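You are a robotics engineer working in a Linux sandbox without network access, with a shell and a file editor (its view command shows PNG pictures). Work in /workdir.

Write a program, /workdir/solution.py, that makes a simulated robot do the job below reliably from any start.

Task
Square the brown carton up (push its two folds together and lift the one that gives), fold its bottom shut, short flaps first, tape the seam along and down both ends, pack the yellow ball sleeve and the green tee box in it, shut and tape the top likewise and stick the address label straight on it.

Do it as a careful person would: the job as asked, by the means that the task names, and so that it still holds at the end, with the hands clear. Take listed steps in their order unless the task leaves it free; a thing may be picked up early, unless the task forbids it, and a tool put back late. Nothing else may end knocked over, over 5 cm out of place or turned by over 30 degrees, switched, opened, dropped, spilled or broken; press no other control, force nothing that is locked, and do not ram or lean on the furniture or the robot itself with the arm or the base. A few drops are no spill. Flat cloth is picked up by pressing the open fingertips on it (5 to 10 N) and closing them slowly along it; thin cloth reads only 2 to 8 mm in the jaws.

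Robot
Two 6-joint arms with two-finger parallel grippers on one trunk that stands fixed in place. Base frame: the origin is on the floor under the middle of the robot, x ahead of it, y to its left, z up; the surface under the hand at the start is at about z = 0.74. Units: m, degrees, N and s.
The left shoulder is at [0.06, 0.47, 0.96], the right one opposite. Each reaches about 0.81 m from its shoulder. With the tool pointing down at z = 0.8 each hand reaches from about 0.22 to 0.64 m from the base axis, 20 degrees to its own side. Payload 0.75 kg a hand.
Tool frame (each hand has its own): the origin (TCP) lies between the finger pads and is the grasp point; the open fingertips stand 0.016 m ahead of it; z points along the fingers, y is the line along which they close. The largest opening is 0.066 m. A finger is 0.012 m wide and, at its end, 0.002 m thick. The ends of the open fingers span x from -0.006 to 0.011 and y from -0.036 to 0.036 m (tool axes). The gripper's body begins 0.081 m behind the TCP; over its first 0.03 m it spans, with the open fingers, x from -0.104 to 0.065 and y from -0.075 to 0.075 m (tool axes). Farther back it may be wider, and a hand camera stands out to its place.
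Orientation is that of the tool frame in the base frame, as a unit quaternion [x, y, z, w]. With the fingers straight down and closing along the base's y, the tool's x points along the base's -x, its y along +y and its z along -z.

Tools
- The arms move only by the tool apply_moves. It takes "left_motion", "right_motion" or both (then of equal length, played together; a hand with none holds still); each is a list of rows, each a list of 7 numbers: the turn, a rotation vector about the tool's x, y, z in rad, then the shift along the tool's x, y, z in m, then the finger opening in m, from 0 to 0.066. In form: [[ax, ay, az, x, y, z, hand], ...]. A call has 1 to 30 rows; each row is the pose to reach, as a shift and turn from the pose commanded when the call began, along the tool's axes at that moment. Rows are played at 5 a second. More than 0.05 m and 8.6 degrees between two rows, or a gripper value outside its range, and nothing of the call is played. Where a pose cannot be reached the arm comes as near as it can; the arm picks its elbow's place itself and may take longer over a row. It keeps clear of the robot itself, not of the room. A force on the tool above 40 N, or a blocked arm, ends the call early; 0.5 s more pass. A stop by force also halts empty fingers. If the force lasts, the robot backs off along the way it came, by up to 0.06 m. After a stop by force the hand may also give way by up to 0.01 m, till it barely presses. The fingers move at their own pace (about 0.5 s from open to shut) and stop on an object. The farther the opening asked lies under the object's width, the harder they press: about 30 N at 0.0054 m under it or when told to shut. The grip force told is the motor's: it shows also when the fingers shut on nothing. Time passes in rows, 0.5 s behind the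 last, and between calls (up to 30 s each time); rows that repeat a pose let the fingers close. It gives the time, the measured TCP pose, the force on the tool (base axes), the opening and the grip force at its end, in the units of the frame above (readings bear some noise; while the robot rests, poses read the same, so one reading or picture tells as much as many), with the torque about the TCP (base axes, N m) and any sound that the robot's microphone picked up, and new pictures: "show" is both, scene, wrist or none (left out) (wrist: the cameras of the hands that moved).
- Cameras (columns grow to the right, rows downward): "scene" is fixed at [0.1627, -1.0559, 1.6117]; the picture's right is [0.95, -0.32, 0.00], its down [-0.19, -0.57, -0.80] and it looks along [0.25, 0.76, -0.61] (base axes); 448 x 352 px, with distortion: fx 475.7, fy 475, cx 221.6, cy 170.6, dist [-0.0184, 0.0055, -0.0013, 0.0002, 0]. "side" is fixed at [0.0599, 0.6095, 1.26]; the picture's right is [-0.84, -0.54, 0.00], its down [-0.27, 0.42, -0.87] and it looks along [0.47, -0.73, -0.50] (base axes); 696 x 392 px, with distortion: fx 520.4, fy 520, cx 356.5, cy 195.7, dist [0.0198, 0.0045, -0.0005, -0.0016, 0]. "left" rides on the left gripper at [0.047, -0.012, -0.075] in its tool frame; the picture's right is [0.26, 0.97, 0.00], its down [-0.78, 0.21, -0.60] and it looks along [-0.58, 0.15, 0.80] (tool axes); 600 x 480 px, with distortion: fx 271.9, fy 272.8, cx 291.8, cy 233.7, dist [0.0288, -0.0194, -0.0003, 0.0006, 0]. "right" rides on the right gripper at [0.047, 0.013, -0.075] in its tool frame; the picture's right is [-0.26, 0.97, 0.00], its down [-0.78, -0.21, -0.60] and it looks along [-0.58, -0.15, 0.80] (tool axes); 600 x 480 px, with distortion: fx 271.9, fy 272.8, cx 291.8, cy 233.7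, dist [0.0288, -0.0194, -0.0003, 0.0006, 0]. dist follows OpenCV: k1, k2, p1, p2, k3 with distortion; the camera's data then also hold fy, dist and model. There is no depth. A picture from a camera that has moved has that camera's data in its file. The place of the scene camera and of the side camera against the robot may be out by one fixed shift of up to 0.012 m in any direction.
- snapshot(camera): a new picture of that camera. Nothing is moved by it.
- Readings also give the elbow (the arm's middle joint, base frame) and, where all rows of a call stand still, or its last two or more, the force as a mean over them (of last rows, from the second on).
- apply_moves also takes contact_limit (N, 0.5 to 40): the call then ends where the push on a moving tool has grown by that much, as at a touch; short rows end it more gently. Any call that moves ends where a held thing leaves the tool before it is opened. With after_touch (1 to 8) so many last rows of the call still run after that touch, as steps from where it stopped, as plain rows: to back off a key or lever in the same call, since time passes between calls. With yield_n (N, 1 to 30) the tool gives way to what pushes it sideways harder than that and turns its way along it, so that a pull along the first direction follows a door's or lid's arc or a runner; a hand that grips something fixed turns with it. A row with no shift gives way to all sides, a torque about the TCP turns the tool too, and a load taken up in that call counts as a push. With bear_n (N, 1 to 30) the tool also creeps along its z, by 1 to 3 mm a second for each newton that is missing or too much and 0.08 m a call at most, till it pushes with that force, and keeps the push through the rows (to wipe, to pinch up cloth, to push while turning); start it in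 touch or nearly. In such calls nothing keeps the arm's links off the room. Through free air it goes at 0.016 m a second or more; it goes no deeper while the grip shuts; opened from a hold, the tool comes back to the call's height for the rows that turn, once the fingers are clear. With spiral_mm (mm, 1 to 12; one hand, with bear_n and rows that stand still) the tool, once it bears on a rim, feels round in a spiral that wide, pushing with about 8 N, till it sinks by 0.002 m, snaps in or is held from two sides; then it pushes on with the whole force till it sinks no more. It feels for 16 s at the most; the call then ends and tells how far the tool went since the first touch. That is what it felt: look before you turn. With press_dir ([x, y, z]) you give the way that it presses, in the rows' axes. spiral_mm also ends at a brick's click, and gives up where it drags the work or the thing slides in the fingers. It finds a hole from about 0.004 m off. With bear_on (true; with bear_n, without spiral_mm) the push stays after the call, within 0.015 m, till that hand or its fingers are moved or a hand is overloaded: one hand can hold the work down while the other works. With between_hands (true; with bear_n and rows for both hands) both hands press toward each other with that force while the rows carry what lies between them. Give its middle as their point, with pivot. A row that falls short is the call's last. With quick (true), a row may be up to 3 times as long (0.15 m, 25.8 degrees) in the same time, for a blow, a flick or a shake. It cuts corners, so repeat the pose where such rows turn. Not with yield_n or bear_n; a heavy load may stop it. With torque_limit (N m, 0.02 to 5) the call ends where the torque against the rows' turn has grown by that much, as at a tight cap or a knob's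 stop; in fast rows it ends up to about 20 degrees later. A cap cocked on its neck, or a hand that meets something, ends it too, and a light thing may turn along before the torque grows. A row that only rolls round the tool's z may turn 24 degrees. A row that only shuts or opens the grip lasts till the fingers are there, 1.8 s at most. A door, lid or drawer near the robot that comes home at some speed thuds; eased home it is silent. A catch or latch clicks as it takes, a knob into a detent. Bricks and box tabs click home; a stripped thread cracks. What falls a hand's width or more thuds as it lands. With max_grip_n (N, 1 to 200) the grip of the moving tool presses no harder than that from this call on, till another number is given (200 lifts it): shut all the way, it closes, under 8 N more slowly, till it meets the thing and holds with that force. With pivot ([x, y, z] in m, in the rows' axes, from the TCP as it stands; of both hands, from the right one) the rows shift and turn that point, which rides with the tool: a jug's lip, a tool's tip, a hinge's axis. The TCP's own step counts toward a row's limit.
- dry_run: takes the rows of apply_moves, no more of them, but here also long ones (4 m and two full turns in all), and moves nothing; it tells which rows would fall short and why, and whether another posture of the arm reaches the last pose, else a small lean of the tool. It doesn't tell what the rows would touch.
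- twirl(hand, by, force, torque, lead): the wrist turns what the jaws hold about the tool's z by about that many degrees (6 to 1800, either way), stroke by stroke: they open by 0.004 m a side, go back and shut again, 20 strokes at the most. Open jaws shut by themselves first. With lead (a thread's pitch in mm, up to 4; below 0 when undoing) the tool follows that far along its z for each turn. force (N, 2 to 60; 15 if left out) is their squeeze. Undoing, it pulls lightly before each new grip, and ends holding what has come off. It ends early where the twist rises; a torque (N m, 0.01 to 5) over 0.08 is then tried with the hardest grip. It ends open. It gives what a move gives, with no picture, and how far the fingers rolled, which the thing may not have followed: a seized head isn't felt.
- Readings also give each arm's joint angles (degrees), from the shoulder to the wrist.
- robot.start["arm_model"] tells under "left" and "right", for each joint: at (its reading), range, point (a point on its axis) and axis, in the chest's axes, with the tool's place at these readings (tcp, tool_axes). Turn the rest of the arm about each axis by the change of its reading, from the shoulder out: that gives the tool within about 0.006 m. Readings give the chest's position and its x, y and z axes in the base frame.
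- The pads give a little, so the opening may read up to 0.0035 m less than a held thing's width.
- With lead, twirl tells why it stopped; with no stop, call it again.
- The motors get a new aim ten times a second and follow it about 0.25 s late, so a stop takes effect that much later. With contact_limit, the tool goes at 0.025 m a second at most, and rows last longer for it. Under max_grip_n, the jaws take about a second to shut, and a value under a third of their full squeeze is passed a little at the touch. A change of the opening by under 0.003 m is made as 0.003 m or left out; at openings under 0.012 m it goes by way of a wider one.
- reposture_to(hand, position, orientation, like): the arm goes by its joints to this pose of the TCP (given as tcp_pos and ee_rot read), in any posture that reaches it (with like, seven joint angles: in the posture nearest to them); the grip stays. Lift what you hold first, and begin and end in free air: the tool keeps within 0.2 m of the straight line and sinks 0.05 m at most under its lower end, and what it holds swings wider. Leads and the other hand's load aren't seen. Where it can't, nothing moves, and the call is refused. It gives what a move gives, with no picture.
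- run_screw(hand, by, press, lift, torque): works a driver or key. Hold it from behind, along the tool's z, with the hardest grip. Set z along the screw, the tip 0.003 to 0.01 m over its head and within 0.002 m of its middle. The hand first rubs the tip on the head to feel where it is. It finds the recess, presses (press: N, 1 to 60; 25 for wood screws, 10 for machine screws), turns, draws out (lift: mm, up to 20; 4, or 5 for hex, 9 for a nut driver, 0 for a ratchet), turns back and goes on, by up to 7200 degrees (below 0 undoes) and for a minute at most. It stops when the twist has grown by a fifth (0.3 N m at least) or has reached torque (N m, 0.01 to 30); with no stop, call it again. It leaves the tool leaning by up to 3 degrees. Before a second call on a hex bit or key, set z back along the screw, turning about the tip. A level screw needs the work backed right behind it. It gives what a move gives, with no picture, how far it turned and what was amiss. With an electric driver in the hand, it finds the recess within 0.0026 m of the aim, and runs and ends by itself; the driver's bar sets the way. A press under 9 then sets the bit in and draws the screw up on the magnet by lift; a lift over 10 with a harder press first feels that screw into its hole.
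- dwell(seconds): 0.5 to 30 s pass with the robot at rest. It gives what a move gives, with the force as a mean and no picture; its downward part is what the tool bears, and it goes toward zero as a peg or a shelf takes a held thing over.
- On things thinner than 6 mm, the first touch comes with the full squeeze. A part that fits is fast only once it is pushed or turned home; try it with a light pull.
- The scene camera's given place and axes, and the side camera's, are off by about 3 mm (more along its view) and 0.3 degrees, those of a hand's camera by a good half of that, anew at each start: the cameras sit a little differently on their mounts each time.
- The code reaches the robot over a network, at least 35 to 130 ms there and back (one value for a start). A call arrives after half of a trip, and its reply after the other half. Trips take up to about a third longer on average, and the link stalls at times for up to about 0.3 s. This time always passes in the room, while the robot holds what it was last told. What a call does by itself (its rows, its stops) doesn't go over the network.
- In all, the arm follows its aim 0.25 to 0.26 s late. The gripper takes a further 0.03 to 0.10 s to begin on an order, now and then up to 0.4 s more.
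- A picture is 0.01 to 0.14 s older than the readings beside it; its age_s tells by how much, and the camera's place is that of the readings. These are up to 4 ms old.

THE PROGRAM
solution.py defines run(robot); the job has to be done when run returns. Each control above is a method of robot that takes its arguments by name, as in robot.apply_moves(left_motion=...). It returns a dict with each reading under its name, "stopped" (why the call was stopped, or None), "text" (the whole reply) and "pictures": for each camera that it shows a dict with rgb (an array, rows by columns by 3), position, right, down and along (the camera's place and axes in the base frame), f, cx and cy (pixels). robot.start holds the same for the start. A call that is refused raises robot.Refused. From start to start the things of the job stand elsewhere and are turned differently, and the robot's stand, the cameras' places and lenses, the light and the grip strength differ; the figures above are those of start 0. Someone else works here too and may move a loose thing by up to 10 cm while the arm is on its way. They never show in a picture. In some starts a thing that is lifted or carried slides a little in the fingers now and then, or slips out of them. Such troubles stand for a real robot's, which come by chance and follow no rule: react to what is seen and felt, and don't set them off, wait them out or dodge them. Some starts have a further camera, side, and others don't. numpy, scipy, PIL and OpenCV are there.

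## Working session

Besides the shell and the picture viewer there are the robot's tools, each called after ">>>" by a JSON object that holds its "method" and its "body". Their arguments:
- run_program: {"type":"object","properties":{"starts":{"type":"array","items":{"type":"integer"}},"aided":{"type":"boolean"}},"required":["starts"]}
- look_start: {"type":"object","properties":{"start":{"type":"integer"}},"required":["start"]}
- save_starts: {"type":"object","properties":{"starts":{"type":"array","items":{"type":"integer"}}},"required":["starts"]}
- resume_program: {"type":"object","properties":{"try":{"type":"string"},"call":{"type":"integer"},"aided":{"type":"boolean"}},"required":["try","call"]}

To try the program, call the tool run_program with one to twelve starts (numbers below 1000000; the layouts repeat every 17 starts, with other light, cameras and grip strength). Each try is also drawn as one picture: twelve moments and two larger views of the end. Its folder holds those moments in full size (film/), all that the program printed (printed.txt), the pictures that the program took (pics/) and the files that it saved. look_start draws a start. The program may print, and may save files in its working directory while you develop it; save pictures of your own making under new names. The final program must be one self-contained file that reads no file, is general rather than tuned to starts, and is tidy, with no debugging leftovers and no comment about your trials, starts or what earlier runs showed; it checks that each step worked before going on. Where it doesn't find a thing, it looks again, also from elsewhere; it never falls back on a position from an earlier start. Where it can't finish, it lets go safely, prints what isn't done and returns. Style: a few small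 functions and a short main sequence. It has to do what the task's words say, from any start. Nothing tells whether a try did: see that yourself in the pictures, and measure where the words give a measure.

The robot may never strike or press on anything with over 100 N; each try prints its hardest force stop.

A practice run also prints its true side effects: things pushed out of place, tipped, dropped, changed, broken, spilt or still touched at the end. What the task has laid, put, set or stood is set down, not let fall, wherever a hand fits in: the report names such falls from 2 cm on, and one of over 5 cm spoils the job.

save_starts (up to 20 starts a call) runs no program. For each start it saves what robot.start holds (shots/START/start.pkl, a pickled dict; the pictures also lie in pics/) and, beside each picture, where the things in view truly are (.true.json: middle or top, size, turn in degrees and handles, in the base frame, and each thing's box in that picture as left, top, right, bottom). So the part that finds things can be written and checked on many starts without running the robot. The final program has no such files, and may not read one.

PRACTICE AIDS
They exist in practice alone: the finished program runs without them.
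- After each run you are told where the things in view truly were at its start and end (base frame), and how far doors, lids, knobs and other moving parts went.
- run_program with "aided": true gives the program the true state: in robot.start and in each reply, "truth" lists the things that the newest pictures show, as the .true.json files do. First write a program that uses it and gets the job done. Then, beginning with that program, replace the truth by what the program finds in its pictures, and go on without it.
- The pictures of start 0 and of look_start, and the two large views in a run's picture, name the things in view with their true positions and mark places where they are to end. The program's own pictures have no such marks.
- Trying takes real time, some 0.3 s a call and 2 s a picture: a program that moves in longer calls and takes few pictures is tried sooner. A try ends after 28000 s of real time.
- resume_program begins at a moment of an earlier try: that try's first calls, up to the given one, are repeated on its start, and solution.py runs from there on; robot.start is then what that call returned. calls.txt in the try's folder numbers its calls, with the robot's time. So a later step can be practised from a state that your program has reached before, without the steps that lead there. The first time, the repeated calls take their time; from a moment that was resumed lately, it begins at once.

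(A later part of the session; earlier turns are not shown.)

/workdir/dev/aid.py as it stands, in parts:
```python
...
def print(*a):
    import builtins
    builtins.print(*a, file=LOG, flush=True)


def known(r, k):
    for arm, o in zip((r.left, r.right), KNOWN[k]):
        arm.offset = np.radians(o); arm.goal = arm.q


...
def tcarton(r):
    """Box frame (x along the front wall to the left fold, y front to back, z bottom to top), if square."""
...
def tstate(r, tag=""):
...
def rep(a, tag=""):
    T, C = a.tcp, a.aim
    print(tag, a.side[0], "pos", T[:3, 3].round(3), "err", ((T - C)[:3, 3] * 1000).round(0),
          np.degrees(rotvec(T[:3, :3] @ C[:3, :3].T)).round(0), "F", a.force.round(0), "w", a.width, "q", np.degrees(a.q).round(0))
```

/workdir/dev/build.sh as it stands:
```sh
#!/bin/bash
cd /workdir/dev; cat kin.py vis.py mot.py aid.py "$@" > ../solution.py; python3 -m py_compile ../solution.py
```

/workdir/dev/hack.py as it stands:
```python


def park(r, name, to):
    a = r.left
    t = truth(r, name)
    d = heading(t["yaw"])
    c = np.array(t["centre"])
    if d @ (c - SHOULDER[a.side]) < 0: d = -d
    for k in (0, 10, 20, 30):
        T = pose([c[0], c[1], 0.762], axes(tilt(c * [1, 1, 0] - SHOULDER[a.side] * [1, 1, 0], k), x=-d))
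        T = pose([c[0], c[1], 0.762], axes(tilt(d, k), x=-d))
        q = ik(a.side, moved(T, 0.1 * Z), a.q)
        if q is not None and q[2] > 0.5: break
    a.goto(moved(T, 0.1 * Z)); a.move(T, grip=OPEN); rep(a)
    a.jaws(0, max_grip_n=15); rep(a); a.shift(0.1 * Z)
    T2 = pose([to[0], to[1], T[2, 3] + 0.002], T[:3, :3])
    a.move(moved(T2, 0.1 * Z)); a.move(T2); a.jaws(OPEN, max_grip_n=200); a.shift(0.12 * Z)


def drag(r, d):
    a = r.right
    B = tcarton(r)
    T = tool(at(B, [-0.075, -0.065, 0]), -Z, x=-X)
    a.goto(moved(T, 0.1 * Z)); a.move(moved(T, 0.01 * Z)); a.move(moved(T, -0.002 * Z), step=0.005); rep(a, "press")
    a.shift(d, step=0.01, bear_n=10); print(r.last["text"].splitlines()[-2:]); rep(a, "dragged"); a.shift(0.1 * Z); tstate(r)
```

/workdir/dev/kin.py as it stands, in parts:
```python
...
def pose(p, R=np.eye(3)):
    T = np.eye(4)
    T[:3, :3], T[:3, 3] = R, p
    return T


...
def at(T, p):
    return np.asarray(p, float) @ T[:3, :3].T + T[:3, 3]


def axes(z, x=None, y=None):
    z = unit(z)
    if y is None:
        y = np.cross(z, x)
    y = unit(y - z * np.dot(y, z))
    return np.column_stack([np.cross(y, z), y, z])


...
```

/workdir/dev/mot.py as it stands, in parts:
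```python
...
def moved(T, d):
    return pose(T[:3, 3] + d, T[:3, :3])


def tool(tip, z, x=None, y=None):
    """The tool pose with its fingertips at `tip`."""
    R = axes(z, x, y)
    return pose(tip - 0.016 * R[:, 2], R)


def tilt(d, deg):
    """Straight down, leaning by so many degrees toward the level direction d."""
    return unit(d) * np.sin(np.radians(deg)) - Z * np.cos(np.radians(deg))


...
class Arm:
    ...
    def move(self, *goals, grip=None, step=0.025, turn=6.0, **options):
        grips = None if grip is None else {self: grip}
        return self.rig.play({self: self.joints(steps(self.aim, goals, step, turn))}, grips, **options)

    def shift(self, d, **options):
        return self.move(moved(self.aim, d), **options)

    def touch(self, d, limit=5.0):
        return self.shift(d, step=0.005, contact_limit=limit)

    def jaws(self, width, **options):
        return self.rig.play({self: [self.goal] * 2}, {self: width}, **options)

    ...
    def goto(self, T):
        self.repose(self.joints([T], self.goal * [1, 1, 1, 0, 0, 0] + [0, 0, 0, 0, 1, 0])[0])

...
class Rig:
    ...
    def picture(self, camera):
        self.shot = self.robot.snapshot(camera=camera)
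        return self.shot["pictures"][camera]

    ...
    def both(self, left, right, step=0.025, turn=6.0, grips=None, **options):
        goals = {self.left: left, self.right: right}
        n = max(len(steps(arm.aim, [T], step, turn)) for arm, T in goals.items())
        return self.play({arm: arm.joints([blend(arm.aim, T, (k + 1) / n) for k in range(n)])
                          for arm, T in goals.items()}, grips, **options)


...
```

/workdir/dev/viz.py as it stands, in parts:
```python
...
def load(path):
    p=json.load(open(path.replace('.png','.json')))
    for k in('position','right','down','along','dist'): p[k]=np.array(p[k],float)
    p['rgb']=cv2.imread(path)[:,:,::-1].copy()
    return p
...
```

```bash
cd /workdir; cat dev/vis.py; cat last.sh; cat mont.py
```

```text
class View:
    """A picture with its camera; `pivot` is the point that a hand camera's pose error turns about."""

    def __init__(self, pic, tcp=None, width=OPEN):
        self.rgb = np.asarray(pic["rgb"])
        self.T = pose(pic["position"], axes(pic["along"], x=pic["right"]))
        self.f = np.array([pic["f"], pic.get("fy", pic["f"])])
        self.c = np.array([pic["cx"], pic["cy"]])
        self.dist = np.array(pic.get("dist", np.zeros(5)), float)
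        self.tcp = tcp
        self.free = np.ones(self.rgb.shape[:2], np.uint8)
        if tcp is not None:
            for sign in (1, -1):
                uv = self.project(at(tcp, finger_hull(sign, width)))
                cv2.fillConvexPoly(self.free, cv2.convexHull(uv.astype(np.int32)), 0)
            self.free = cv2.erode(self.free, np.ones((13, 13), np.uint8))
        im = cv2.GaussianBlur(self.rgb.astype(np.float32), (0, 0), 0.9) + 6
        self.log = np.log(im)
        self.warm = self.log[..., 0] - self.log[..., 2]
        self.light = np.log(im.mean(-1))

    def camera(self, err=None):
        if err is None:
            return self.T
        p = (self.T if self.tcp is None else self.tcp)[:3, 3]
        R = Rot.from_rotvec(err[:3]).as_matrix()
        return pose(p - R @ p + err[3:], R) @ self.T

    def project(self, P, T=None):
        d = at(inv(self.T if T is None else T), P)
        z = np.maximum(d[..., 2], 0.004)
        x, y = d[..., 0] / z, d[..., 1] / z
        r2 = np.minimum(x * x + y * y, 2.2)
        k1, k2, p1, p2, _ = self.dist
        g = 1 + k1 * r2 + k2 * r2 * r2
        u, v = x * g + 2 * p1 * x * y + p2 * (r2 + 2 * x * x), y * g + p1 * (r2 + 2 * y * y) + 2 * p2 * x * y
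        return np.stack([u, v], -1) * self.f + self.c

    def rays(self, uv, T=None):
        K = np.array([[self.f[0], 0, self.c[0]], [0, self.f[1], self.c[1]], [0, 0, 1]])
        n = cv2.undistortPoints(np.asarray(uv, float).reshape(-1, 1, 2), K, self.dist)[:, 0]
        return np.column_stack([n, np.ones(len(n))]) @ (self.T if T is None else T)[:3, :3].T

    def on_plane(self, uv, z):
        d = self.rays(uv)
        return self.T[:3, 3] + d * ((z - self.T[2, 3]) / np.minimum(d[:, 2], -1e-3))[:, None]


def finger_hull(sign, width):
    section = [(0.016, -0.006, 0.009, 0.003), (-0.05, -0.028, 0.028, 0.026), (-0.07, -0.028, 0.028, 0.026)]
    return np.array([[x, sign * (width / 2 + y), z] for z, x0, x1, t in section for x in (x0, x1) for y in (0, t)])


def sample(image, uv, border=0):
    uv = np.asarray(uv, np.float32)
    flat = uv.reshape(-1, uv.shape[-2] if uv.ndim > 2 else 1, 2)
    out = cv2.remap(image, flat[..., 0], flat[..., 1], cv2.INTER_LINEAR, borderValue=border)
    return out.reshape(uv.shape[:-1] + image.shape[2:])


def first_hit(boxes, origin, dirs):
    """How far along each ray the nearest of the boxes (pose, half sizes) lies; inf where there is none."""
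    best = np.full(len(dirs), np.inf)
    for T, half in boxes:
        o, d = at(inv(T), origin), dirs @ T[:3, :3]
        d = np.where(np.abs(d) < 1e-9, 1e-9, d)
        a, b = (-np.asarray(half) - o) / d, (np.asarray(half) - o) / d
        near, far = np.minimum(a, b).max(1), np.maximum(a, b).min(1)
        best = np.where((near < far) & (near > 0), np.minimum(best, near), best)
    return best


def edge_points(boxes, spacing):
    owner, local, along = [], [], []
    for i, (_, half) in enumerate(boxes):
        for k in range(3):
            n = int(2 * half[k] / spacing)
            for a, b in ((1, 1), (1, -1), (-1, 1), (-1, -1)) if n > 1 else ():
                p = np.zeros((n, 3))
                p[:, k], p[:, (k + 1) % 3], p[:, (k + 2) % 3] = (2 * np.arange(n) + 1) / n - 1, a, b
                local.append(p)
                along.append(np.tile(np.eye(3)[k], (n, 1)))
                owner += [i] * n
    return np.array(owner), np.vstack(local), np.vstack(along)


def place(boxes, owner, local):
    Ts, halves = np.array([b[0] for b in boxes])[owner], np.array([b[1] for b in boxes])[owner]
    return np.einsum("nij,nj->ni", Ts[:, :3, :3], local * halves) + Ts[:, :3, 3]


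def outline(view, cam, boxes, spacing, hide=()):
    """Sample points on the outline of the boxes in a picture, with their outward normals."""
    owner, local, along = edge_points(boxes, spacing)
    P = place(boxes, owner, local)
    uv = view.project(P, cam)
    t = view.project(place(boxes, owner, local + 0.01 * along), cam) - uv
    n = np.column_stack([t[:, 1], -t[:, 0]]) / (np.linalg.norm(t, axis=1)[:, None] + 1e-9)
    ok = (sample(view.free, uv) > 0) & (at(inv(cam), P)[:, 2] > 0.02)
    if not ok.any():
        return owner[ok], local[ok], uv[ok], n[ok]
    owner, local, uv, n, P = owner[ok], local[ok], uv[ok], n[ok], P[ok]
    plus, minus = (np.isfinite(first_hit(boxes, cam[:3, 3], view.rays(uv + k * n, cam))) for k in (0.4, -0.4))
    n = np.where(plus[:, None], -n, n)
    ok = (plus != minus) & ~np.isfinite(first_hit(boxes, cam[:3, 3], view.rays(uv + 4 * n, cam)))
    ok &= first_hit(hide, cam[:3, 3], P - cam[:3, 3]) > 1
    return owner[ok], local[ok], uv[ok], n[ok]


def seek_edges(view, image, uv, n, reach, least):
    """Along each normal, where the image falls most clearly; gives the offsets and which of them count."""
    steps = np.arange(-reach - 2, reach + 2.1)
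    line = uv[:, None] + steps[None, :, None] * n[:, None]
    side = np.column_stack([n[:, 1], -n[:, 0]])[:, None]
    v = sum(sample(image, line + k * side) for k in (-1.5, 0, 1.5)) / 3
    seen = sample(view.free, line) > 0
    g = (v[:, :-2] - v[:, 2:]) * (seen[:, :-2] & seen[:, 2:])
    k = 1 + np.argmax((np.minimum(g, 3 * least) + 0.3 * g)[:, 1:-1] * np.exp(-0.5 * (steps[2:-2] / reach) ** 2), 1)
    rows = np.arange(len(k))
    for _ in range(2):
        k = np.clip(k + (g[rows, k + 1] > g[rows, k]) - (g[rows, k - 1] > g[rows, k]) * 1, 1, g.shape[1] - 2)
    a, b, c = g[rows, k - 1], g[rows, k], g[rows, k + 1]
    return steps[k + 1] + np.clip(0.5 * (c - a) / np.maximum(2 * b - a - c, 1e-6), -0.5, 0.5), b > least


def fit(model, x0, spread, views, feature, errs=None, reaches=(24, 16, 10, 6, 4, 3, 3), spacing=0.006, least=0.04, hide=()):
    """Fit model(x), a list of boxes, to its outline in the views; each view's own pose error is fitted along."""
    m = len(x0)
    errs = errs or [np.r_[[0.05] * 3, [0.004] * 3] if v.tcp is not None else np.r_[[0.004] * 3, [0.006] * 3] for v in views]
    start, spread = np.r_[x0, np.zeros(6 * len(views))], np.r_[spread, np.concatenate(errs)]
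    x = start.copy()
    for reach in reaches:
        found, total = [], 0
        for i, v in enumerate(views):
            owner, local, uv, n = outline(v, v.camera(x[m + 6 * i:m + 6 * i + 6]), model(x[:m]), spacing, hide)
            total += len(uv)
            if len(uv):
                d, ok = seek_edges(v, feature(v), uv, n, reach, least)
                found.append((i, owner[ok], local[ok], (uv + d[:, None] * n)[ok], n[ok]))

        def misses(x):
            boxes = model(x[:m])
            return np.concatenate([np.zeros(0)] + [
                ((views[i].project(place(boxes, o, l), views[i].camera(x[m + 6 * i:m + 6 * i + 6])) - uv) * n).sum(1)
                for i, o, l, uv, n in found if len(o)])

        for _ in range(3):
            e = misses(x)
            J = np.column_stack([(misses(x + 1e-2 * spread * u) - e) / 1e-2 for u in np.eye(len(x))])
            w = 0.25 / (1 + (e / max(0.8, reach / 4)) ** 2) ** 2
            H = J.T @ (w[:, None] * J) + np.eye(len(x))
            x = x - spread * np.linalg.solve(H, J.T @ (w * e) + (x - start) / spread)
    good = int((np.abs(misses(x)) < 1.5).sum())
    return x[:m], x[m:].reshape(-1, 6), good, total
#!/bin/bash
# usage: last.sh [pattern] [cols] [scale]  -> prints log of the newest run, montage of pics in v/a.png
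cd /workdir; d=$(ls -d runs/* | sort | tail -1); echo $d
cut -c1-220 $d/log.txt 2>/dev/null | tail -${N:-70}; tail -8 $d/printed.txt | cut -c1-200
f=$(ls $d/pics/*.png | grep -v /000_ | grep -E "${1:-.}"); [ -n "$f" ] && python3 mont.py v/a.png ${2:-3} ${3:-0.8} $f
import sys, cv2, numpy as np
def mont(files, out, cols=4, scale=1.0):
    ims=[cv2.imread(f) for f in files]
    ims=[cv2.resize(i,None,fx=scale,fy=scale,interpolation=cv2.INTER_CUBIC if scale>1 else cv2.INTER_AREA) for i in ims]
    h=max(i.shape[0] for i in ims); w=max(i.shape[1] for i in ims)
    rows=(len(ims)+cols-1)//cols
    M=np.zeros((rows*h,cols*w,3),np.uint8)
    for k,i in enumerate(ims):
        r,c=divmod(k,cols)
        M[r*h:r*h+i.shape[0],c*w:c*w+i.shape[1]]=i
        cv2.putText(M,'/'.join(files[k].split('/')[-3:])[-30:],(c*w+3,r*h+14),0,0.45,(0,0,255),1)
    cv2.imwrite(out,M)
if __name__=='__main__':
    mont(sys.argv[4:],sys.argv[1],int(sys.argv[2]),float(sys.argv[3]))
```

View /workdir/start0/pics/000_scene.png

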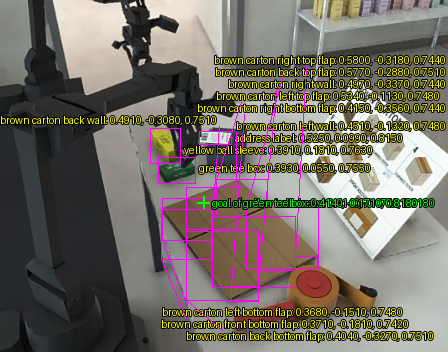

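View /workdir/v/a.png

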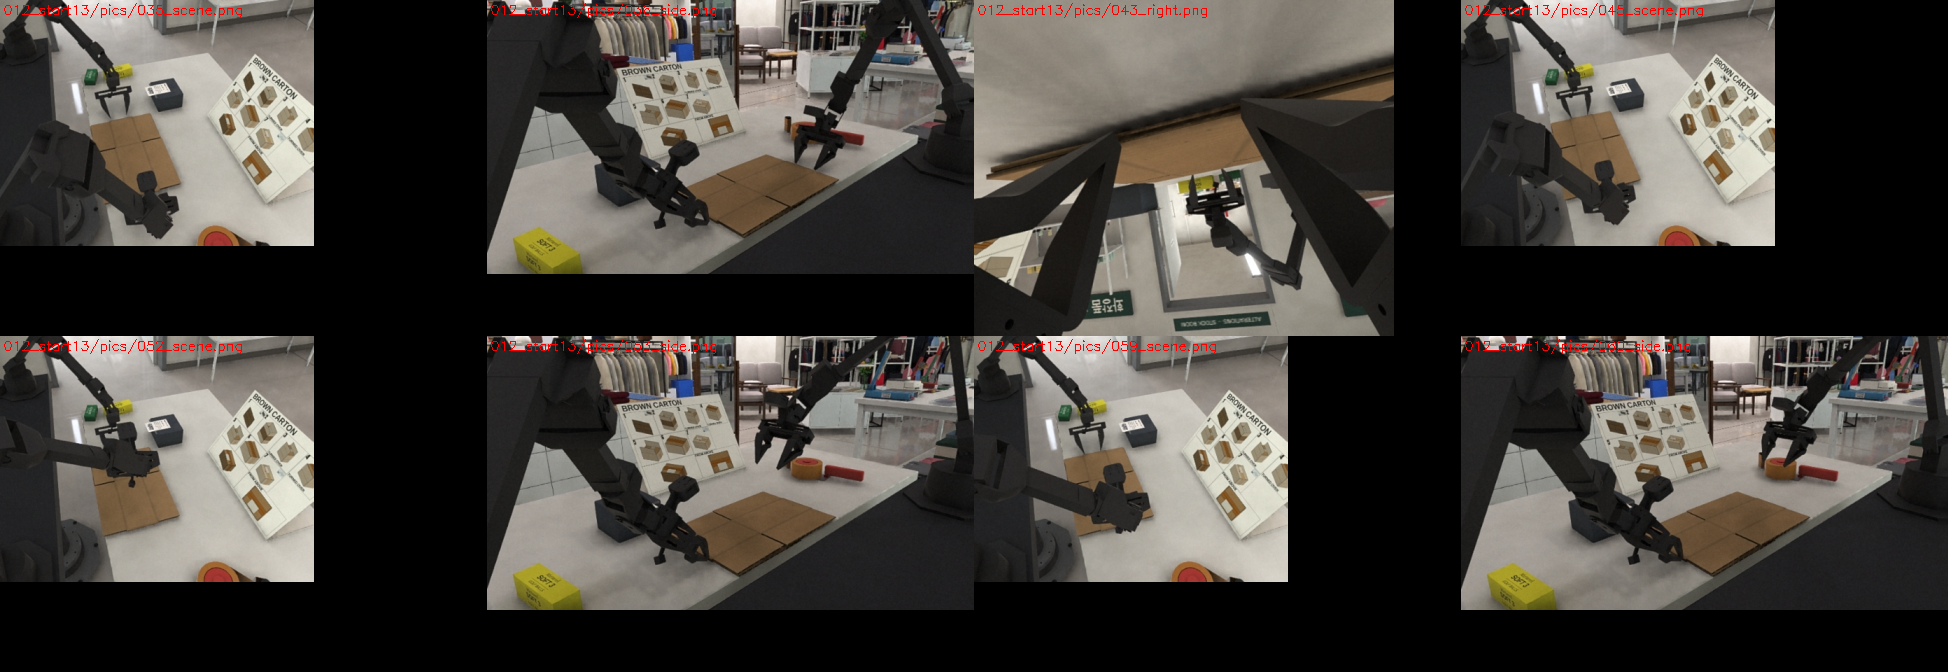

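```bash
cd /workdir; cat runs/012_start13/log.txt; python3 -c "
import json
d=json.load(open('shots/13/pics/000_scene.true.json'))
print(json.dumps(d)[:5000])
"; ls shots/13 shots/13/pics
```

```text
 l pos [ 0.454 -0.009  0.763] err [-1.  0.  1.] [-0. -0. -0.] F [-1.  1.  1.] w 0.0661 q [ 45.  65.  41.  19.  65. -69.]
 l pos [ 0.455 -0.009  0.761] err [-0. -0. -1.] [-0.  0.  0.] F [ 1. -3.  2.] w 0.0486 q [ 45.  65.  41.  19.  66. -69.]
 l pos [0.495 0.112 0.763] err [1. 0. 1.] [ 0. -0.  0.] F [ 1. -1.  2.] w 0.0655 q [40. 57. 55. -0. 69. 49.]
 l pos [0.494 0.112 0.762] err [-0. -0. -0.] [ 0. -0. -0.] F [0. 0. 6.] w 0.045 q [40. 57. 55. -0. 68. 49.]
press r pos [ 0.48  -0.301  0.769] err [ 1. -1.  2.] [-0. -0.  0.] F [-0. -1.  8.] w 0.0661 q [22. 37. 94. -0. 49. 22.]
['chest position: [-0.0001, -0.0, 0.96]', 'chest axes: [[1.0, 0.0, 0.0001], [0.0, 1.0, 0.0], [-0.0001, 0.0, 1.0]]']
dragged r pos [ 0.427 -0.207  0.769] err [17. -7.  2.] [ 0. -2. -0.] F [ 2. -4. 14.] w 0.0661 q [36. 35. 97. -1. 46. 37.]
 t=36 walls    2    2 | bot LRFB    0    0    0    0 | top    0    0    0    0 [0.424, -0.13, 0.742] -91.0 0
 l pos [ 0.425 -0.002  0.778] err [-1. -1.  1.] [-0. -0. -0.] F [-4.  3.  2.] w 0.0661 q [  42.   49.   82.   66.   35. -100.]
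 r pos [ 0.422 -0.413  0.777] err [-0.  0.  1.] [0. 0. 0.] F [-3.  0.  2.] w 0.0661 q [ -13.   34.  115.   54.   58. -144.]
STOP stopped in row 6 (left hand): the force on the tool changed by as much as was asked; the commanded pose now lies on the 
 l pos [ 0.426 -0.003  0.755] err [ 0.  0. -0.] [-0.  0.  0.] F [-1.  1.  2.] w 0.0661 q [  42.   52.   80.   69.   35. -103.]
STOP stopped in row 6 (right hand): the force on the tool changed by as much as was asked; the commanded pose now lies on the
 r pos [ 0.421 -0.413  0.759] err [ 0. -0.  1.] [ 0. -0. -0.] F [-0. -1.  3.] w 0.0661 q [ -13.   37.  115.   56.   57. -146.]
 r pos [ 0.418 -0.409  0.759] err [-3. -1.  1.] [0. 1. 0.] F [ 2. -2. -3.] w 0.0661 q [ -13.   37.  116.   56.   56. -146.]
 t=47 walls    -    2 | bot LRFB    0    0    0    0 | top    0    0    0    0 [0.424, -0.13, 0.742] -91.0 0
 r pos [ 0.418 -0.401  0.76 ] err [-3.  0.  2.] [0. 1. 0.] F [ 3. -0. -3.] w 0.0661 q [ -12.   37.  116.   57.   56. -146.]
 t=48 walls    -    2 | bot LRFB    0    0    0    0 | top    0    0    0    0 [0.424, -0.13, 0.742] -91.0 0
 r pos [ 0.419 -0.396  0.763] err [-2. -1.  5.] [0. 0. 0.] F [ 2. -1. -4.] w 0.0661 q [ -11.   36.  116.   58.   56. -145.]
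 t=49 walls    -    2 | bot LRFB    0    0    0    0 | top    0    0    0    0 [0.424, -0.129, 0.742] -91.0 0
 r pos [ 0.42  -0.391  0.763] err [-1. -2.  5.] [0. 0. 0.] F [ 4. -1. -4.] w 0.0661 q [ -10.   36.  116.   59.   55. -145.]
 t=50 walls    -    2 | bot LRFB    0    0    0    0 | top    0    0    0    0 [0.424, -0.124, 0.742] -91.0 0
 r pos [ 0.42  -0.385  0.763] err [-1. -1.  5.] [0. 0. 0.] F [ 3. -1. -3.] w 0.0661 q [  -9.   36.  117.   59.   55. -145.]
 t=51 walls    -    2 | bot LRFB    0    0    0    0 | top    0    0    0    0 [0.424, -0.119, 0.742] -90.0 0
 r pos [ 0.42  -0.381  0.764] err [-1. -4.  6.] [0. 0. 0.] F [ 3. -2. -1.] w 0.0661 q [  -9.   35.  117.   60.   55. -145.]
 t=51 walls    -    2 | bot LRFB    0    0    0    0 | top    0    0    0    0 [0.425, -0.116, 0.742] -91.0 0
 l pos [ 0.426 -0.003  0.755] err [0. 1. 0.] [0. 0. 0.] F [-0.  2.  0.] w 0.0661 q [  42.   52.   80.   68.   35. -102.]
 r pos [ 0.419 -0.379  0.781] err [-3. -0.  5.] [0. 0. 0.] F [ 2. -1. -4.] w 0.0661 q [  -8.   33.  117.   58.   56. -142.]
10 t=52 walls    2    2 | bot LRFB    0    0    0    0 | top    0    0    0    0 [0.425, -0.116, 0.742] -91.0 0
 r pos [ 0.42  -0.373  0.806] err [-2. -0.  5.] [0. 0. 1.] F [ 3. -2. -3.] w 0.0661 q [  -7.   28.  117.   56.   58. -138.]
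20 t=54 walls    2    2 | bot LRFB    0    0    0    0 | top    0    0    0    0 [0.425, -0.116, 0.742] -91.0 0
 r pos [ 0.42  -0.349  0.851] err [-2.  0.  5.] [-0.  0.  0.] F [ 3. -0. -4.] w 0.0661 q [  -3.   21.  118.   55.   59. -130.]
40 t=55 walls    2    2 | bot LRFB    0    0    0    0 | top    0    0    0    0 [0.425, -0.116, 0.742] -91.0 0
 r pos [ 0.42  -0.311  0.885] err [-2.  0.  5.] [0. 0. 0.] F [ 0.  0. -4.] w 0.0661 q [   3.   16.  117.   55.   60. -122.]
60 t=57 walls    2    2 | bot LRFB    0    0    0    0 | top    0    0    0    0 [0.425, -0.116, 0.742] -91.0 0
 r pos [ 0.421 -0.238  0.907] err [-2.  0.  6.] [-0.  0.  0.] F [ 0.  0. -3.] w 0.0661 q [  14.   15.  113.   57.   55. -111.]
90 t=59 walls    2    2 | bot LRFB    0    0    0    0 | top    0    0    0    0 [0.425, -0.116, 0.742] -91.0 0
released t=63 walls    2    2 | bot LRFB    0    0    0    0 | top    0    0    0    0 [0.425, -0.116, 0.742] -91.0 0
5 s t=68 walls    2    2 | bot LRFB    0    0    0    0 | top    0    0    0    0 [0.425, -0.116, 0.742] -91.0 0
25 s t=89 walls    2    2 | bot LRFB    0    0    0    0 | top    0    0    0    0 [0.425, -0.116, 0.742] -91.0 0
{"time_s": 0.0, "things": [{"name": "brown carton", "centre": [0.48, -0.225, 0.742], "size": [0.21, 0.101, 0.004], "yaw": -90.0, "tilt": 0, "foot_top_z": [0.74, 0.743]}, {"name": "yellow ball sleeve", "centre": [0.494, 0.112, 0.763], "size": [0.135, 0.046, 0.046], "yaw": -171.0, "tilt": 0, "foot_top_z": [0.74, 0.786], "box": [174, 129, 204, 146]}, {"name": "brown carton inside", "top": [0.435, -0.225, 0.818], "size": [0.198, 0.138], "yaw": -90.0}, {"name": "green tee box", "centre": [0.455, -0.009, 0.755], "size": [0.095, 0.05, 0.03], "yaw": 73.0, "tilt": 0, "foot_top_z": [0.74, 0.77], "box": [171, 147, 191, 177]}, {"name":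 "address label", "centre": [0.601, 0.03, 0.815], "size": [0.06, 0.095, 0.0], "yaw": -90.0, "tilt": 0, "foot_top_z": [0.814, 0.816], "box": [211, 118, 243, 137]}, {"name": "brown carton back bottom flap", "centre": [0.391, -0.375, 0.751], "handles": [[0.361, -0.409, 0.751]], "moves": "turns", "axis": [0.0, -1.0, 0.0], "pivot": [0.429, -0.375, 0.751], "now": 0.0, "shut_open": [90.0, 0.0], "box": [165, 236, 222, 326]}, {"name": "brown carton front bottom flap", "centre": [0.391, -0.225, 0.742], "handles": [[0.361, -0.191, 0.742]], "moves": "turns", "axis": [0.0, 1.0, 0.0], "pivot": [0.429, -0.225, 0.742], "now": 0.0, "shut_open": [90.0, 0.0], "box": [154, 201, 196, 265]}, {"name": "brown carton left bottom flap", "centre": [0.395, -0.195, 0.748], "handles": [[0.365, -0.219, 0.749]], "moves": "turns", "axis": [0.0, -1.0, 0.03], "pivot": [0.433, -0.195, 0.748], "now": 0.0, "shut_open": [90.0, 0.0], "box": [155, 193, 196, 243]}, {"name": "brown carton right bottom flap", "centre": [0.395, -0.405, 0.744], "handles": [[0.365, -0.381, 0.744]], "moves": "turns", "axis": [0.0, 1.0, -0.03], "pivot": [0.433, -0.405, 0.744], "now": -0.0, "shut_open": [90.0, 0.0], "box": [187, 315, 222, 326]}, {"name": "brown carton back wall", "centre": [0.48, -0.375, 0.751], "moves": "turns", "axis": [-1.0, 0.0, 0.0], "pivot": [0.48, -0.48, 0.749], "now": 178.0, "shut_open": [90.0, 0.0], "box": [196, 225, 269, 316]}, {"name": "brown carton left wall", "centre": [0.48, -0.195, 0.748], "moves": "turns", "axis": [-1.0, 0.0, 0.0], "pivot": [0.48, -0.27, 0.749], "now": 2.0, "shut_open": [90.0, 0.0], "box": [183, 185, 234, 234]}, {"name": "brown carton right wall", "centre": [0.48, -0.405, 0.744], "moves": "turns", "axis": [-1.0, 0.0, 0.0], "pivot": [0.48, -0.33, 0.743], "now": 2.0, "shut_open": [90.0, 0.0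], "box": [223, 303, 267, 317]}, {"name": "brown carton back top flap", "centre": [0.569, -0.375, 0.751], "handles": [[0.599, -0.375, 0.751]], "moves": "turns", "axis": [0.0, 1.0, 0.0], "pivot": [0.531, -0.375, 0.751], "now": 0.0, "shut_open": [90.0, 0.0], "box": [236, 218, 301, 300]}, {"name": "brown carton left top flap", "centre": [0.565, -0.195, 0.748], "handles": [[0.595, -0.195, 0.748]], "moves": "turns", "axis": [0.0, 1.0, -0.03], "pivot": [0.527, -0.195, 0.748], "now": 0.0, "shut_open": [90.0, 0.0], "box": [217, 179, 262, 225]}, {"name": "brown carton front top flap", "centre": [0.569, -0.225, 0.742], "handles": [[0.599, -0.225, 0.742]], "moves": "turns", "axis": [0.0, -1.0, 0.0], "pivot": [0.531, -0.225, 0.742], "now": 0.0, "shut_open": [90.0, 0.0], "box": [235, 180, 263, 226]}, {"name": "brown carton right top flap", "centre": [0.565, -0.405, 0.744], "handles": [[0.595, -0.405, 0.744]], "moves": "turns", "axis": [0.0, -1.0, 0.03], "pivot": [0.527, -0.405, 0.744], "now": -0.0, "shut_open": [90.0, 0.0], "box": [269, 291, 299, 301]}]}
shots/13:
pics
start.pkl

shots/13/pics:
000_left.json
000_left.png
000_left.true.json
000_right.json
000_right.png
000_right.true.json
000_scene.json
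000_scene.png
000_scene.true.json
000_side.json
000_side.png
000_side.true.json
```

```bash
cd /workdir/dev; cat > e3.py <<'EOF'

def run(robot):
    r = Rig(robot); known(r, 13)
    le, ri = r.left, r.right
    park(r, "green tee box", [0.36, 0.29]); park(r, "yellow ball sleeve", [0.48, 0.27])
    drag(r, np.array([-0.07, 0.14, 0]))
    B = tcarton(r)
    L, H = B[:3, 0], B[:3, 2]
    hinge = at(B, [-0.105, -0.075, 0]); fold = at(B, [0.105, -0.075, 0])
    TL = tool(fold + 0.008 * L + 0.003 * Z, tilt(-L, 45), L)
    W = 0.03
    Rr = axes(tilt(L, 45), x=H)
    up = Rr[:, 1] * np.sign(Rr[2, 1])
    def TR(th, rad, off=0.0):
        t = np.radians(th)
        low = hinge + rad * (-L * np.cos(t) + Z * np.sin(t)) - off * L
        return pose(low + up * W / 2 - 0.016 * Rr[:, 2], Rr)
    le.goto(moved(TL, 0.12 * Z)); ri.goto(moved(TR(0, 0.17), 0.12 * Z)); ri.jaws(W)
    r.both(moved(TL, 0.02 * Z), moved(TR(0, 0.17), 0.02 * Z)); rep(le); rep(ri)
    for a in (le, ri):
        a.touch(-0.026 * Z, 7); rep(a)
    r.picture("scene"); r.picture("side")
    ri.shift(-0.003 * Z)
    for k in range(5):
        ri.shift(0.008 * L); rep(ri); tstate(r)
    rep(le); r.picture("right"); r.picture("side")
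    for th in (10, 20, 40, 60, 90):
        ri.move(TR(th, 0.135, -0.004), step=0.01); rep(ri); rep(le); tstate(r, th)
        if th in (20, 90): r.picture("side")
    ri.move(TR(90, 0.135, 0.01), TR(70, 0.135, 0.03), TR(50, 0.135, 0.03), step=0.01); tstate(r, "released")
    r.last = robot.dwell(seconds=5); tstate(r, "5 s")
    r.last = robot.dwell(seconds=20); tstate(r, "25 s")
    r.picture("scene"); r.picture("side")
EOF
./build.sh hack.py e3.py
```

```text
(no output)
```

>>> {"method": "run_program", "body": {"starts": [13], "aided": true}}

```text
start 13: the program ran to its end; ended at 89 s after 49 calls; force stops 0; side effects: mail carton right is still touched; picture: runs/013_start13/film.png
truly, at the start (base frame, m): brown carton middle [0.48, -0.225, 0.742], turned -90.0 degrees; yellow ball sleeve middle [0.494, 0.112, 0.763], turned -171.0 degrees; brown carton inside top [0.435, -0.225, 0.818], turned -90.0 degrees; green tee box middle [0.455, -0.009, 0.755], turned 73.0 degrees; address label middle [0.601, 0.03, 0.815], turned -90.0 degrees; brown carton back bottom flap middle [0.391, -0.375, 0.751], turned to 0.0 degrees (shut 90.0, open 0.0); brown carton front bottom flap middle [0.391, -0.225, 0.742], turned to 0.0 degrees (shut 90.0, open 0.0); brown carton left bottom flap middle [0.395, -0.195, 0.748], turned to 0.0 degrees (shut 90.0, open 0.0); brown carton right bottom flap middle [0.395, -0.405, 0.744], turned to -0.0 degrees (shut 90.0, open 0.0); brown carton back wall middle [0.48, -0.375, 0.751], turned to 178.0 degrees (shut 90.0, open 0.0); brown carton left wall middle [0.48, -0.195, 0.748], turned to 2.0 degrees (shut 90.0, open 0.0); brown carton right wall middle [0.48, -0.405, 0.744], turned to 2.0 degrees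 (shut 90.0, open 0.0); brown carton back top flap middle [0.569, -0.375, 0.751], turned to 0.0 degrees (shut 90.0, open 0.0); brown carton left top flap middle [0.565, -0.195, 0.748], turned to 0.0 degrees (shut 90.0, open 0.0); brown carton front top flap middle [0.569, -0.225, 0.742], turned to 0.0 degrees (shut 90.0, open 0.0); brown carton right top flap middle [0.565, -0.405, 0.744], turned to -0.0 degrees (shut 90.0, open 0.0)
truly, at the end (base frame, m): brown carton middle [0.441, -0.091, 0.774], turned -95.0 degrees; yellow ball sleeve middle [0.481, 0.276, 0.763], turned -172.0 degrees; brown carton inside top [0.399, -0.064, 0.847], turned -95.0 degrees; green tee box middle [0.35, 0.292, 0.755], turned 73.0 degrees; address label middle [0.601, 0.03, 0.815], turned -90.0 degrees; brown carton right wall middle [0.426, -0.261, 0.831], turned to 2.0 degrees (shut 90.0, open 0.0); brown carton left wall middle [0.444, -0.06, 0.771], turned to 2.0 degrees (shut 90.0, open 0.0); brown carton back wall middle [0.429, -0.23, 0.828], turned to 178.0 degrees (shut 90.0, open 0.0); brown carton right bottom flap middle [0.342, -0.253, 0.831], turned to -0.0 degrees (shut 90.0, open 0.0); brown carton left bottom flap middle [0.359, -0.053, 0.771], turned to 0.0 degrees (shut 90.0, open 0.0); brown carton right top flap middle [0.511, -0.268, 0.831], turned to -0.0 degrees (shut 90.0, open 0.0); brown carton left top flap middle [0.529, -0.068, 0.771], turned to 0.0 degrees (shut 90.0, open 0.0); brown carton back bottom flap middle [0.34, -0.222, 0.828], turned to 0.0 degrees (shut 90.0, open 0.0); brown carton front bottom flap middle [0.353, -0.083, 0.774], turned to 0.0 degrees (shut 90.0, open 0.0); brown carton back top flap middle [0.517, -0.238, 0.828], turned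 to 0.0 degrees (shut 90.0, open 0.0); brown carton front top flap middle [0.53, -0.099, 0.774], turned to 0.0 degrees (shut 90.0, open 0.0)
truly, parts that move: brown carton back bottom flap turns from 90 (shut) to 0 (open) degrees: 0 at the start, 0 to 0 on the way, 0 at the end; brown carton front bottom flap turns from 90 (shut) to 0 (open) degrees: 0 at the start, 0 to 0 on the way, 0 at the end; brown carton left bottom flap turns from 90 (shut) to 0 (open) degrees: 0 at the start, 0 to 0 on the way, 0 at the end; brown carton right bottom flap turns from 90 (shut) to 0 (open) degrees: -0 at the start, -0 to -0 on the way, -0 at the end; brown carton back wall turns from 90 (shut) to 0 (open) degrees: 178 at the start, 178 to 178 on the way, 178 at the end; brown carton left wall turns from 90 (shut) to 0 (open) degrees: 2 at the start, 2 to 2 on the way, 2 at the end; brown carton right wall turns from 90 (shut) to 0 (open) degrees: 2 at the start, 2 to 2 on the way, 2 at the end; brown carton back top flap turns from 90 (shut) to 0 (open) degrees: 0 at the start, 0 to 0 on the way, 0 at the end
```

```bash
cd /workdir; ./last.sh . 3 0.8
```

```text
runs/013_start13
 l pos [ 0.454 -0.009  0.763] err [-1.  0.  1.] [-0. -0. -0.] F [-1.  1.  1.] w 0.0661 q [ 45.  65.  41.  19.  65. -69.]
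 l pos [ 0.455 -0.009  0.763] err [-0.  0.  1.] [-0. -0. -0.] F [-5.  4.  4.] w 0.0486 q [ 45.  65.  41.  19.  65. -69.]
 l pos [0.493 0.112 0.762] err [-1. -0.  0.] [ 0.  0. -0.] F [-2.  2.  1.] w 0.0655 q [40. 57. 55. -0. 68. 49.]
 l pos [0.491 0.113 0.76 ] err [-3.  1. -2.] [ 0.  0. -0.] F [-3.  3.  3.] w 0.0452 q [40. 57. 55. -0. 68. 49.]
press r pos [ 0.48  -0.302  0.769] err [ 1. -2.  2.] [-0. -0.  0.] F [-2. -1.  8.] w 0.0661 q [22. 36. 95. -0. 49. 22.]
['chest position: [-0.0001, -0.0, 0.96]', 'chest axes: [[1.0, 0.0, 0.0001], [0.0, 1.0, 0.0], [-0.0001, 0.0, 1.0]]']
dragged r pos [ 0.423 -0.168  0.769] err [13. -8.  2.] [-0. -1. -0.] F [-1. -5. 10.] w 0.0661 q [40. 39. 90. -1. 51. 41.]
 t=36 walls    2    2 | bot LRFB    0    0    0    0 | top    0    0    0    0 [0.436, -0.103, 0.742] -95.0 0
 l pos [0.449 0.021 0.778] err [ 0. -1.  1.] [-0. -0.  0.] F [-4.  4.  2.] w 0.0661 q [  37.   51.   77.   61.   43. -102.]
 r pos [ 0.408 -0.376  0.785] err [-1.  0.  0.] [ 0. -0. -0.] F [-3.  1.  2.] w 0.0301 q [ -8.  29. 123.  64.  52. 125.]
 l pos [0.449 0.02  0.755] err [ 1. -1.  4.] [-0. -0.  0.] F [-6.  5.  6.] w 0.0661 q [  37.   54.   76.   64.   42. -105.]
STOP stopped in row 6 (right hand): the force on the tool changed by as much as was asked; the commanded pose now lies on the
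 r pos [ 0.409 -0.377  0.764] err [-0. -0.  0.] [0. 0. 0.] F [-1. -1.  5.] w 0.0288 q [ -8.  33. 122.  66.  51. 122.]
 r pos [ 0.411 -0.369  0.764] err [ 1. -0.  4.] [ 0. -0. -0.] F [-0. -0.  0.] w 0.0301 q [ -7.  33. 122.  67.  51. 122.]
 t=49 walls    -    2 | bot LRFB    0    0    0    0 | top    0    0    0    0 [0.436, -0.103, 0.742] -95.0 0
 r pos [ 0.413 -0.365  0.765] err [ 1. -4.  4.] [ 0.  0. -0.] F [-1. -3.  2.] w 0.0299 q [ -6.  33. 122.  68.  50. 123.]
 t=50 walls    -    2 | bot LRFB    0    0    0    0 | top    0    0    0    0 [0.436, -0.103, 0.742] -95.0 0
 r pos [ 0.413 -0.354  0.765] err [ 1. -0.  4.] [ 0.  0. -0.] F [-1. -0.  1.] w 0.0301 q [ -4.  33. 122.  69.  50. 123.]
 t=50 walls    -    2 | bot LRFB    0    0    0    0 | top    0    0    0    0 [0.436, -0.103, 0.742] -95.0 0
 r pos [ 0.413 -0.346  0.764] err [-0. -1.  4.] [0. 0. 0.] F [-2. -0.  2.] w 0.0301 q [ -3.  33. 122.  70.  49. 123.]
 t=51 walls    -    2 | bot LRFB    0    0    0    0 | top    0    0    0    0 [0.437, -0.096, 0.742] -96.0 0
 r pos [ 0.414 -0.343  0.764] err [ 1. -5.  4.] [ 0.  0. -1.] F [-2. -3.  3.] w 0.0301 q [ -2.  33. 122.  71.  49. 124.]
 t=52 walls    -    2 | bot LRFB    0    0    0    0 | top    0    0    0    0 [0.437, -0.093, 0.742] -95.0 0
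 l pos [0.449 0.02  0.755] err [ 1. -1.  3.] [-0.  0.  0.] F [-0.  2.  1.] w 0.0661 q [  37.   54.   76.   64.   42. -105.]
 r pos [ 0.415 -0.34   0.792] err [ 2. -4.  4.] [-0. -0. -1.] F [ 3. -1. -4.] w 0.0302 q [ -2.  28. 123.  67.  50. 129.]
 l pos [0.45  0.021 0.755] err [ 1. -1.  4.] [-0. -0.  0.] F [-2.  0.  2.] w 0.0661 q [  37.   54.   76.   64.   42. -105.]
10 t=53 walls    2    2 | bot LRFB    0    0    0    0 | top    0    0    0    0 [0.438, -0.092, 0.75] -95.0 5
 r pos [ 0.414 -0.333  0.815] err [ 1. -3.  4.] [ 0.  0. -0.] F [ 3. -1. -3.] w 0.0302 q [ -1.  24. 123.  65.  51. 134.]
 l pos [0.45  0.021 0.755] err [ 1. -1.  4.] [-0. -0.  0.] F [-0.  2.  0.] w 0.0661 q [  37.   54.   76.   64.   42. -105.]
20 t=54 walls    2    2 | bot LRFB    0    0    0    0 | top    0    0    0    0 [0.438, -0.092, 0.758] -95.0 9
 r pos [ 0.417 -0.309  0.856] err [ 1. -3.  4.] [-0.  0. -0.] F [-1. -1. -4.] w 0.0302 q [  3.  18. 122.  62.  52. 144.]
 l pos [0.45  0.021 0.755] err [ 1. -0.  4.] [-0. -0.  0.] F [-0.  0.  1.] w 0.0661 q [  37.   54.   76.   64.   42. -105.]
40 t=56 walls    2    2 | bot LRFB    0    0    0    0 | top    0    0    0    0 [0.439, -0.089, 0.772] -95.0 17
 r pos [ 0.42  -0.273  0.886] err [ 1. -2.  4.] [-0. -0.  0.] F [ 0. -1. -3.] w 0.0301 q [  9.  15. 119.  61.  51. 152.]
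 l pos [0.45  0.021 0.755] err [ 1. -0.  4.] [-0. -0.  0.] F [-0.  1. -0.] w 0.0661 q [  37.   54.   76.   64.   42. -105.]
60 t=57 walls    2    2 | bot LRFB    0    0    0    0 | top    0    0    0    0 [0.44, -0.084, 0.786] -95.0 25
 r pos [ 0.434 -0.215  0.906] err [  8. -12.   7.] [-0. -0. -1.] F [-4. -8.  5.] w 0.0302 q [ 18.  16. 112.  60.  48. 164.]
 l pos [0.456 0.027 0.755] err [7. 5. 4.] [-0. -0.  1.] F [0. 3. 3.] w 0.0659 q [  37.   54.   76.   64.   42. -105.]
90 t=59 walls    2    2 | bot LRFB    0    0    0    0 | top    0    0    0    0 [0.448, -0.071, 0.799] -94.0 33
released t=63 walls    2    2 | bot LRFB    0    0    0    0 | top    0    0    0    0 [0.442, -0.091, 0.774] -95.0 18
5 s t=68 walls    2    2 | bot LRFB    0    0    0    0 | top    0    0    0    0 [0.442, -0.091, 0.774] -95.0 18
25 s t=89 walls    2    2 | bot LRFB    0    0    0    0 | top    0    0    0    0 [0.441, -0.091, 0.774] -95.0 18
```

```bash
cd /workdir/dev; cat > e3.py <<'EOF'

def run(robot):
    r = Rig(robot); known(r, 13)
    le, ri = r.left, r.right
    park(r, "green tee box", [0.36, 0.29]); park(r, "yellow ball sleeve", [0.48, 0.27])
    drag(r, np.array([-0.07, 0.14, 0]))
    B = tcarton(r)
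    L, H = B[:3, 0], B[:3, 2]
    hinge = at(B, [-0.105, -0.075, 0]); fold = at(B, [0.105, -0.075, 0])
    k = 20
    TL = tool(fold + 0.012 * L, tilt(-L, k), L)
    TR = tool(hinge - 0.162 * L, tilt(L, k), -L)
    le.goto(moved(TL, 0.12 * Z)); ri.goto(moved(TR, 0.12 * Z))
    r.both(moved(TL, 0.02 * Z), moved(TR, 0.02 * Z)); rep(le); rep(ri)
    for a in (le, ri):
        a.touch(-0.03 * Z, 7); rep(a)
    r.both(moved(le.aim, -0.003 * Z), moved(ri.aim, -0.003 * Z))
    for k in range(5):
        r.both(moved(le.aim, -0.006 * L), moved(ri.aim, 0.006 * L)); rep(le); rep(ri); tstate(r)
    r.picture("right"); r.picture("side"); r.picture("left")
    for k in range(4):
        ri.shift(0.008 * Z); rep(ri); tstate(r)
    for k in range(4):
        r.both(moved(le.aim, -0.005 * L), moved(ri.aim, 0.005 * L + 0.005 * Z)); rep(le); rep(ri); tstate(r)
    r.picture("right"); r.picture("side"); r.picture("left")
EOF
./build.sh hack.py e3.py
```

```text
(no output)
```

>>> {"method": "run_program", "body": {"starts": [13], "aided": true}}

```text
start 13: the program ran to its end; ended at 56 s after 46 calls; force stops 1, the hardest at 40 N; side effects: mail carton left is still touched; picture: runs/014_start13/film.png
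truly, at the start (base frame, m): brown carton middle [0.48, -0.225, 0.742], turned -90.0 degrees; yellow ball sleeve middle [0.494, 0.112, 0.763], turned -171.0 degrees; brown carton inside top [0.435, -0.225, 0.818], turned -90.0 degrees; green tee box middle [0.455, -0.009, 0.755], turned 73.0 degrees; address label middle [0.601, 0.03, 0.815], turned -90.0 degrees; brown carton back bottom flap middle [0.391, -0.375, 0.751], turned to 0.0 degrees (shut 90.0, open 0.0); brown carton front bottom flap middle [0.391, -0.225, 0.742], turned to 0.0 degrees (shut 90.0, open 0.0); brown carton left bottom flap middle [0.395, -0.195, 0.748], turned to 0.0 degrees (shut 90.0, open 0.0); brown carton right bottom flap middle [0.395, -0.405, 0.744], turned to -0.0 degrees (shut 90.0, open 0.0); brown carton back wall middle [0.48, -0.375, 0.751], turned to 178.0 degrees (shut 90.0, open 0.0); brown carton left wall middle [0.48, -0.195, 0.748], turned to 2.0 degrees (shut 90.0, open 0.0); brown carton right wall middle [0.48, -0.405, 0.744], turned to 2.0 degrees (shut 90.0, open 0.0); brown carton back top flap middle [0.569, -0.375, 0.751], turned to 0.0 degrees (shut 90.0, open 0.0); brown carton left top flap middle [0.565, -0.195, 0.748], turned to 0.0 degrees (shut 90.0, open 0.0); brown carton front top flap middle [0.569, -0.225, 0.742], turned to 0.0 degrees (shut 90.0, open 0.0); brown carton right top flap middle [0.565, -0.405, 0.744], turned to -0.0 degrees (shut 90.0, open 0.0)
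truly, at the end (base frame, m): brown carton middle [0.436, -0.088, 0.742], turned -95.0 degrees; yellow ball sleeve middle [0.538, 0.149, 0.763], turned -171.0 degrees; brown carton inside top [0.392, -0.084, 0.818], turned -95.0 degrees; green tee box middle [0.35, 0.292, 0.755], turned 73.0 degrees; address label middle [0.601, 0.03, 0.815], turned -90.0 degrees; brown carton left wall middle [0.439, -0.058, 0.748], turned to 2.0 degrees (shut 90.0, open 0.0); brown carton left bottom flap middle [0.354, -0.051, 0.748], turned to 0.0 degrees (shut 90.0, open 0.0); brown carton right wall middle [0.421, -0.267, 0.744], turned to 2.0 degrees (shut 90.0, open 0.0); brown carton left top flap middle [0.523, -0.065, 0.748], turned to 0.0 degrees (shut 90.0, open 0.0); brown carton front bottom flap middle [0.348, -0.08, 0.742], turned to 0.0 degrees (shut 90.0, open 0.0); brown carton back wall middle [0.423, -0.237, 0.751], turned to 178.0 degrees (shut 90.0, open 0.0); brown carton right top flap middle [0.505, -0.274, 0.744], turned to -0.0 degrees (shut 90.0, open 0.0); brown carton front top flap middle [0.525, -0.095, 0.742], turned to 0.0 degrees (shut 90.0, open 0.0); brown carton right bottom flap middle [0.336, -0.26, 0.744], turned to -0.0 degrees (shut 90.0, open 0.0); brown carton back top flap middle [0.512, -0.245, 0.751], turned to 0.0 degrees (shut 90.0, open 0.0); brown carton back bottom flap middle [0.335, -0.23, 0.751], turned to 0.0 degrees (shut 90.0, open 0.0)
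truly, parts that move: brown carton back bottom flap turns from 90 (shut) to 0 (open) degrees: 0 at the start, 0 to 0 on the way, 0 at the end; brown carton front bottom flap turns from 90 (shut) to 0 (open) degrees: 0 at the start, 0 to 0 on the way, 0 at the end; brown carton left bottom flap turns from 90 (shut) to 0 (open) degrees: 0 at the start, 0 to 0 on the way, 0 at the end; brown carton right bottom flap turns from 90 (shut) to 0 (open) degrees: -0 at the start, -0 to -0 on the way, -0 at the end; brown carton back wall turns from 90 (shut) to 0 (open) degrees: 178 at the start, 178 to 178 on the way, 178 at the end; brown carton left wall turns from 90 (shut) to 0 (open) degrees: 2 at the start, 2 to 2 on the way, 2 at the end; brown carton right wall turns from 90 (shut) to 0 (open) degrees: 2 at the start, 2 to 2 on the way, 2 at the end; brown carton back top flap turns from 90 (shut) to 0 (open) degrees: 0 at the start, 0 to 0 on the way, 0 at the end
```

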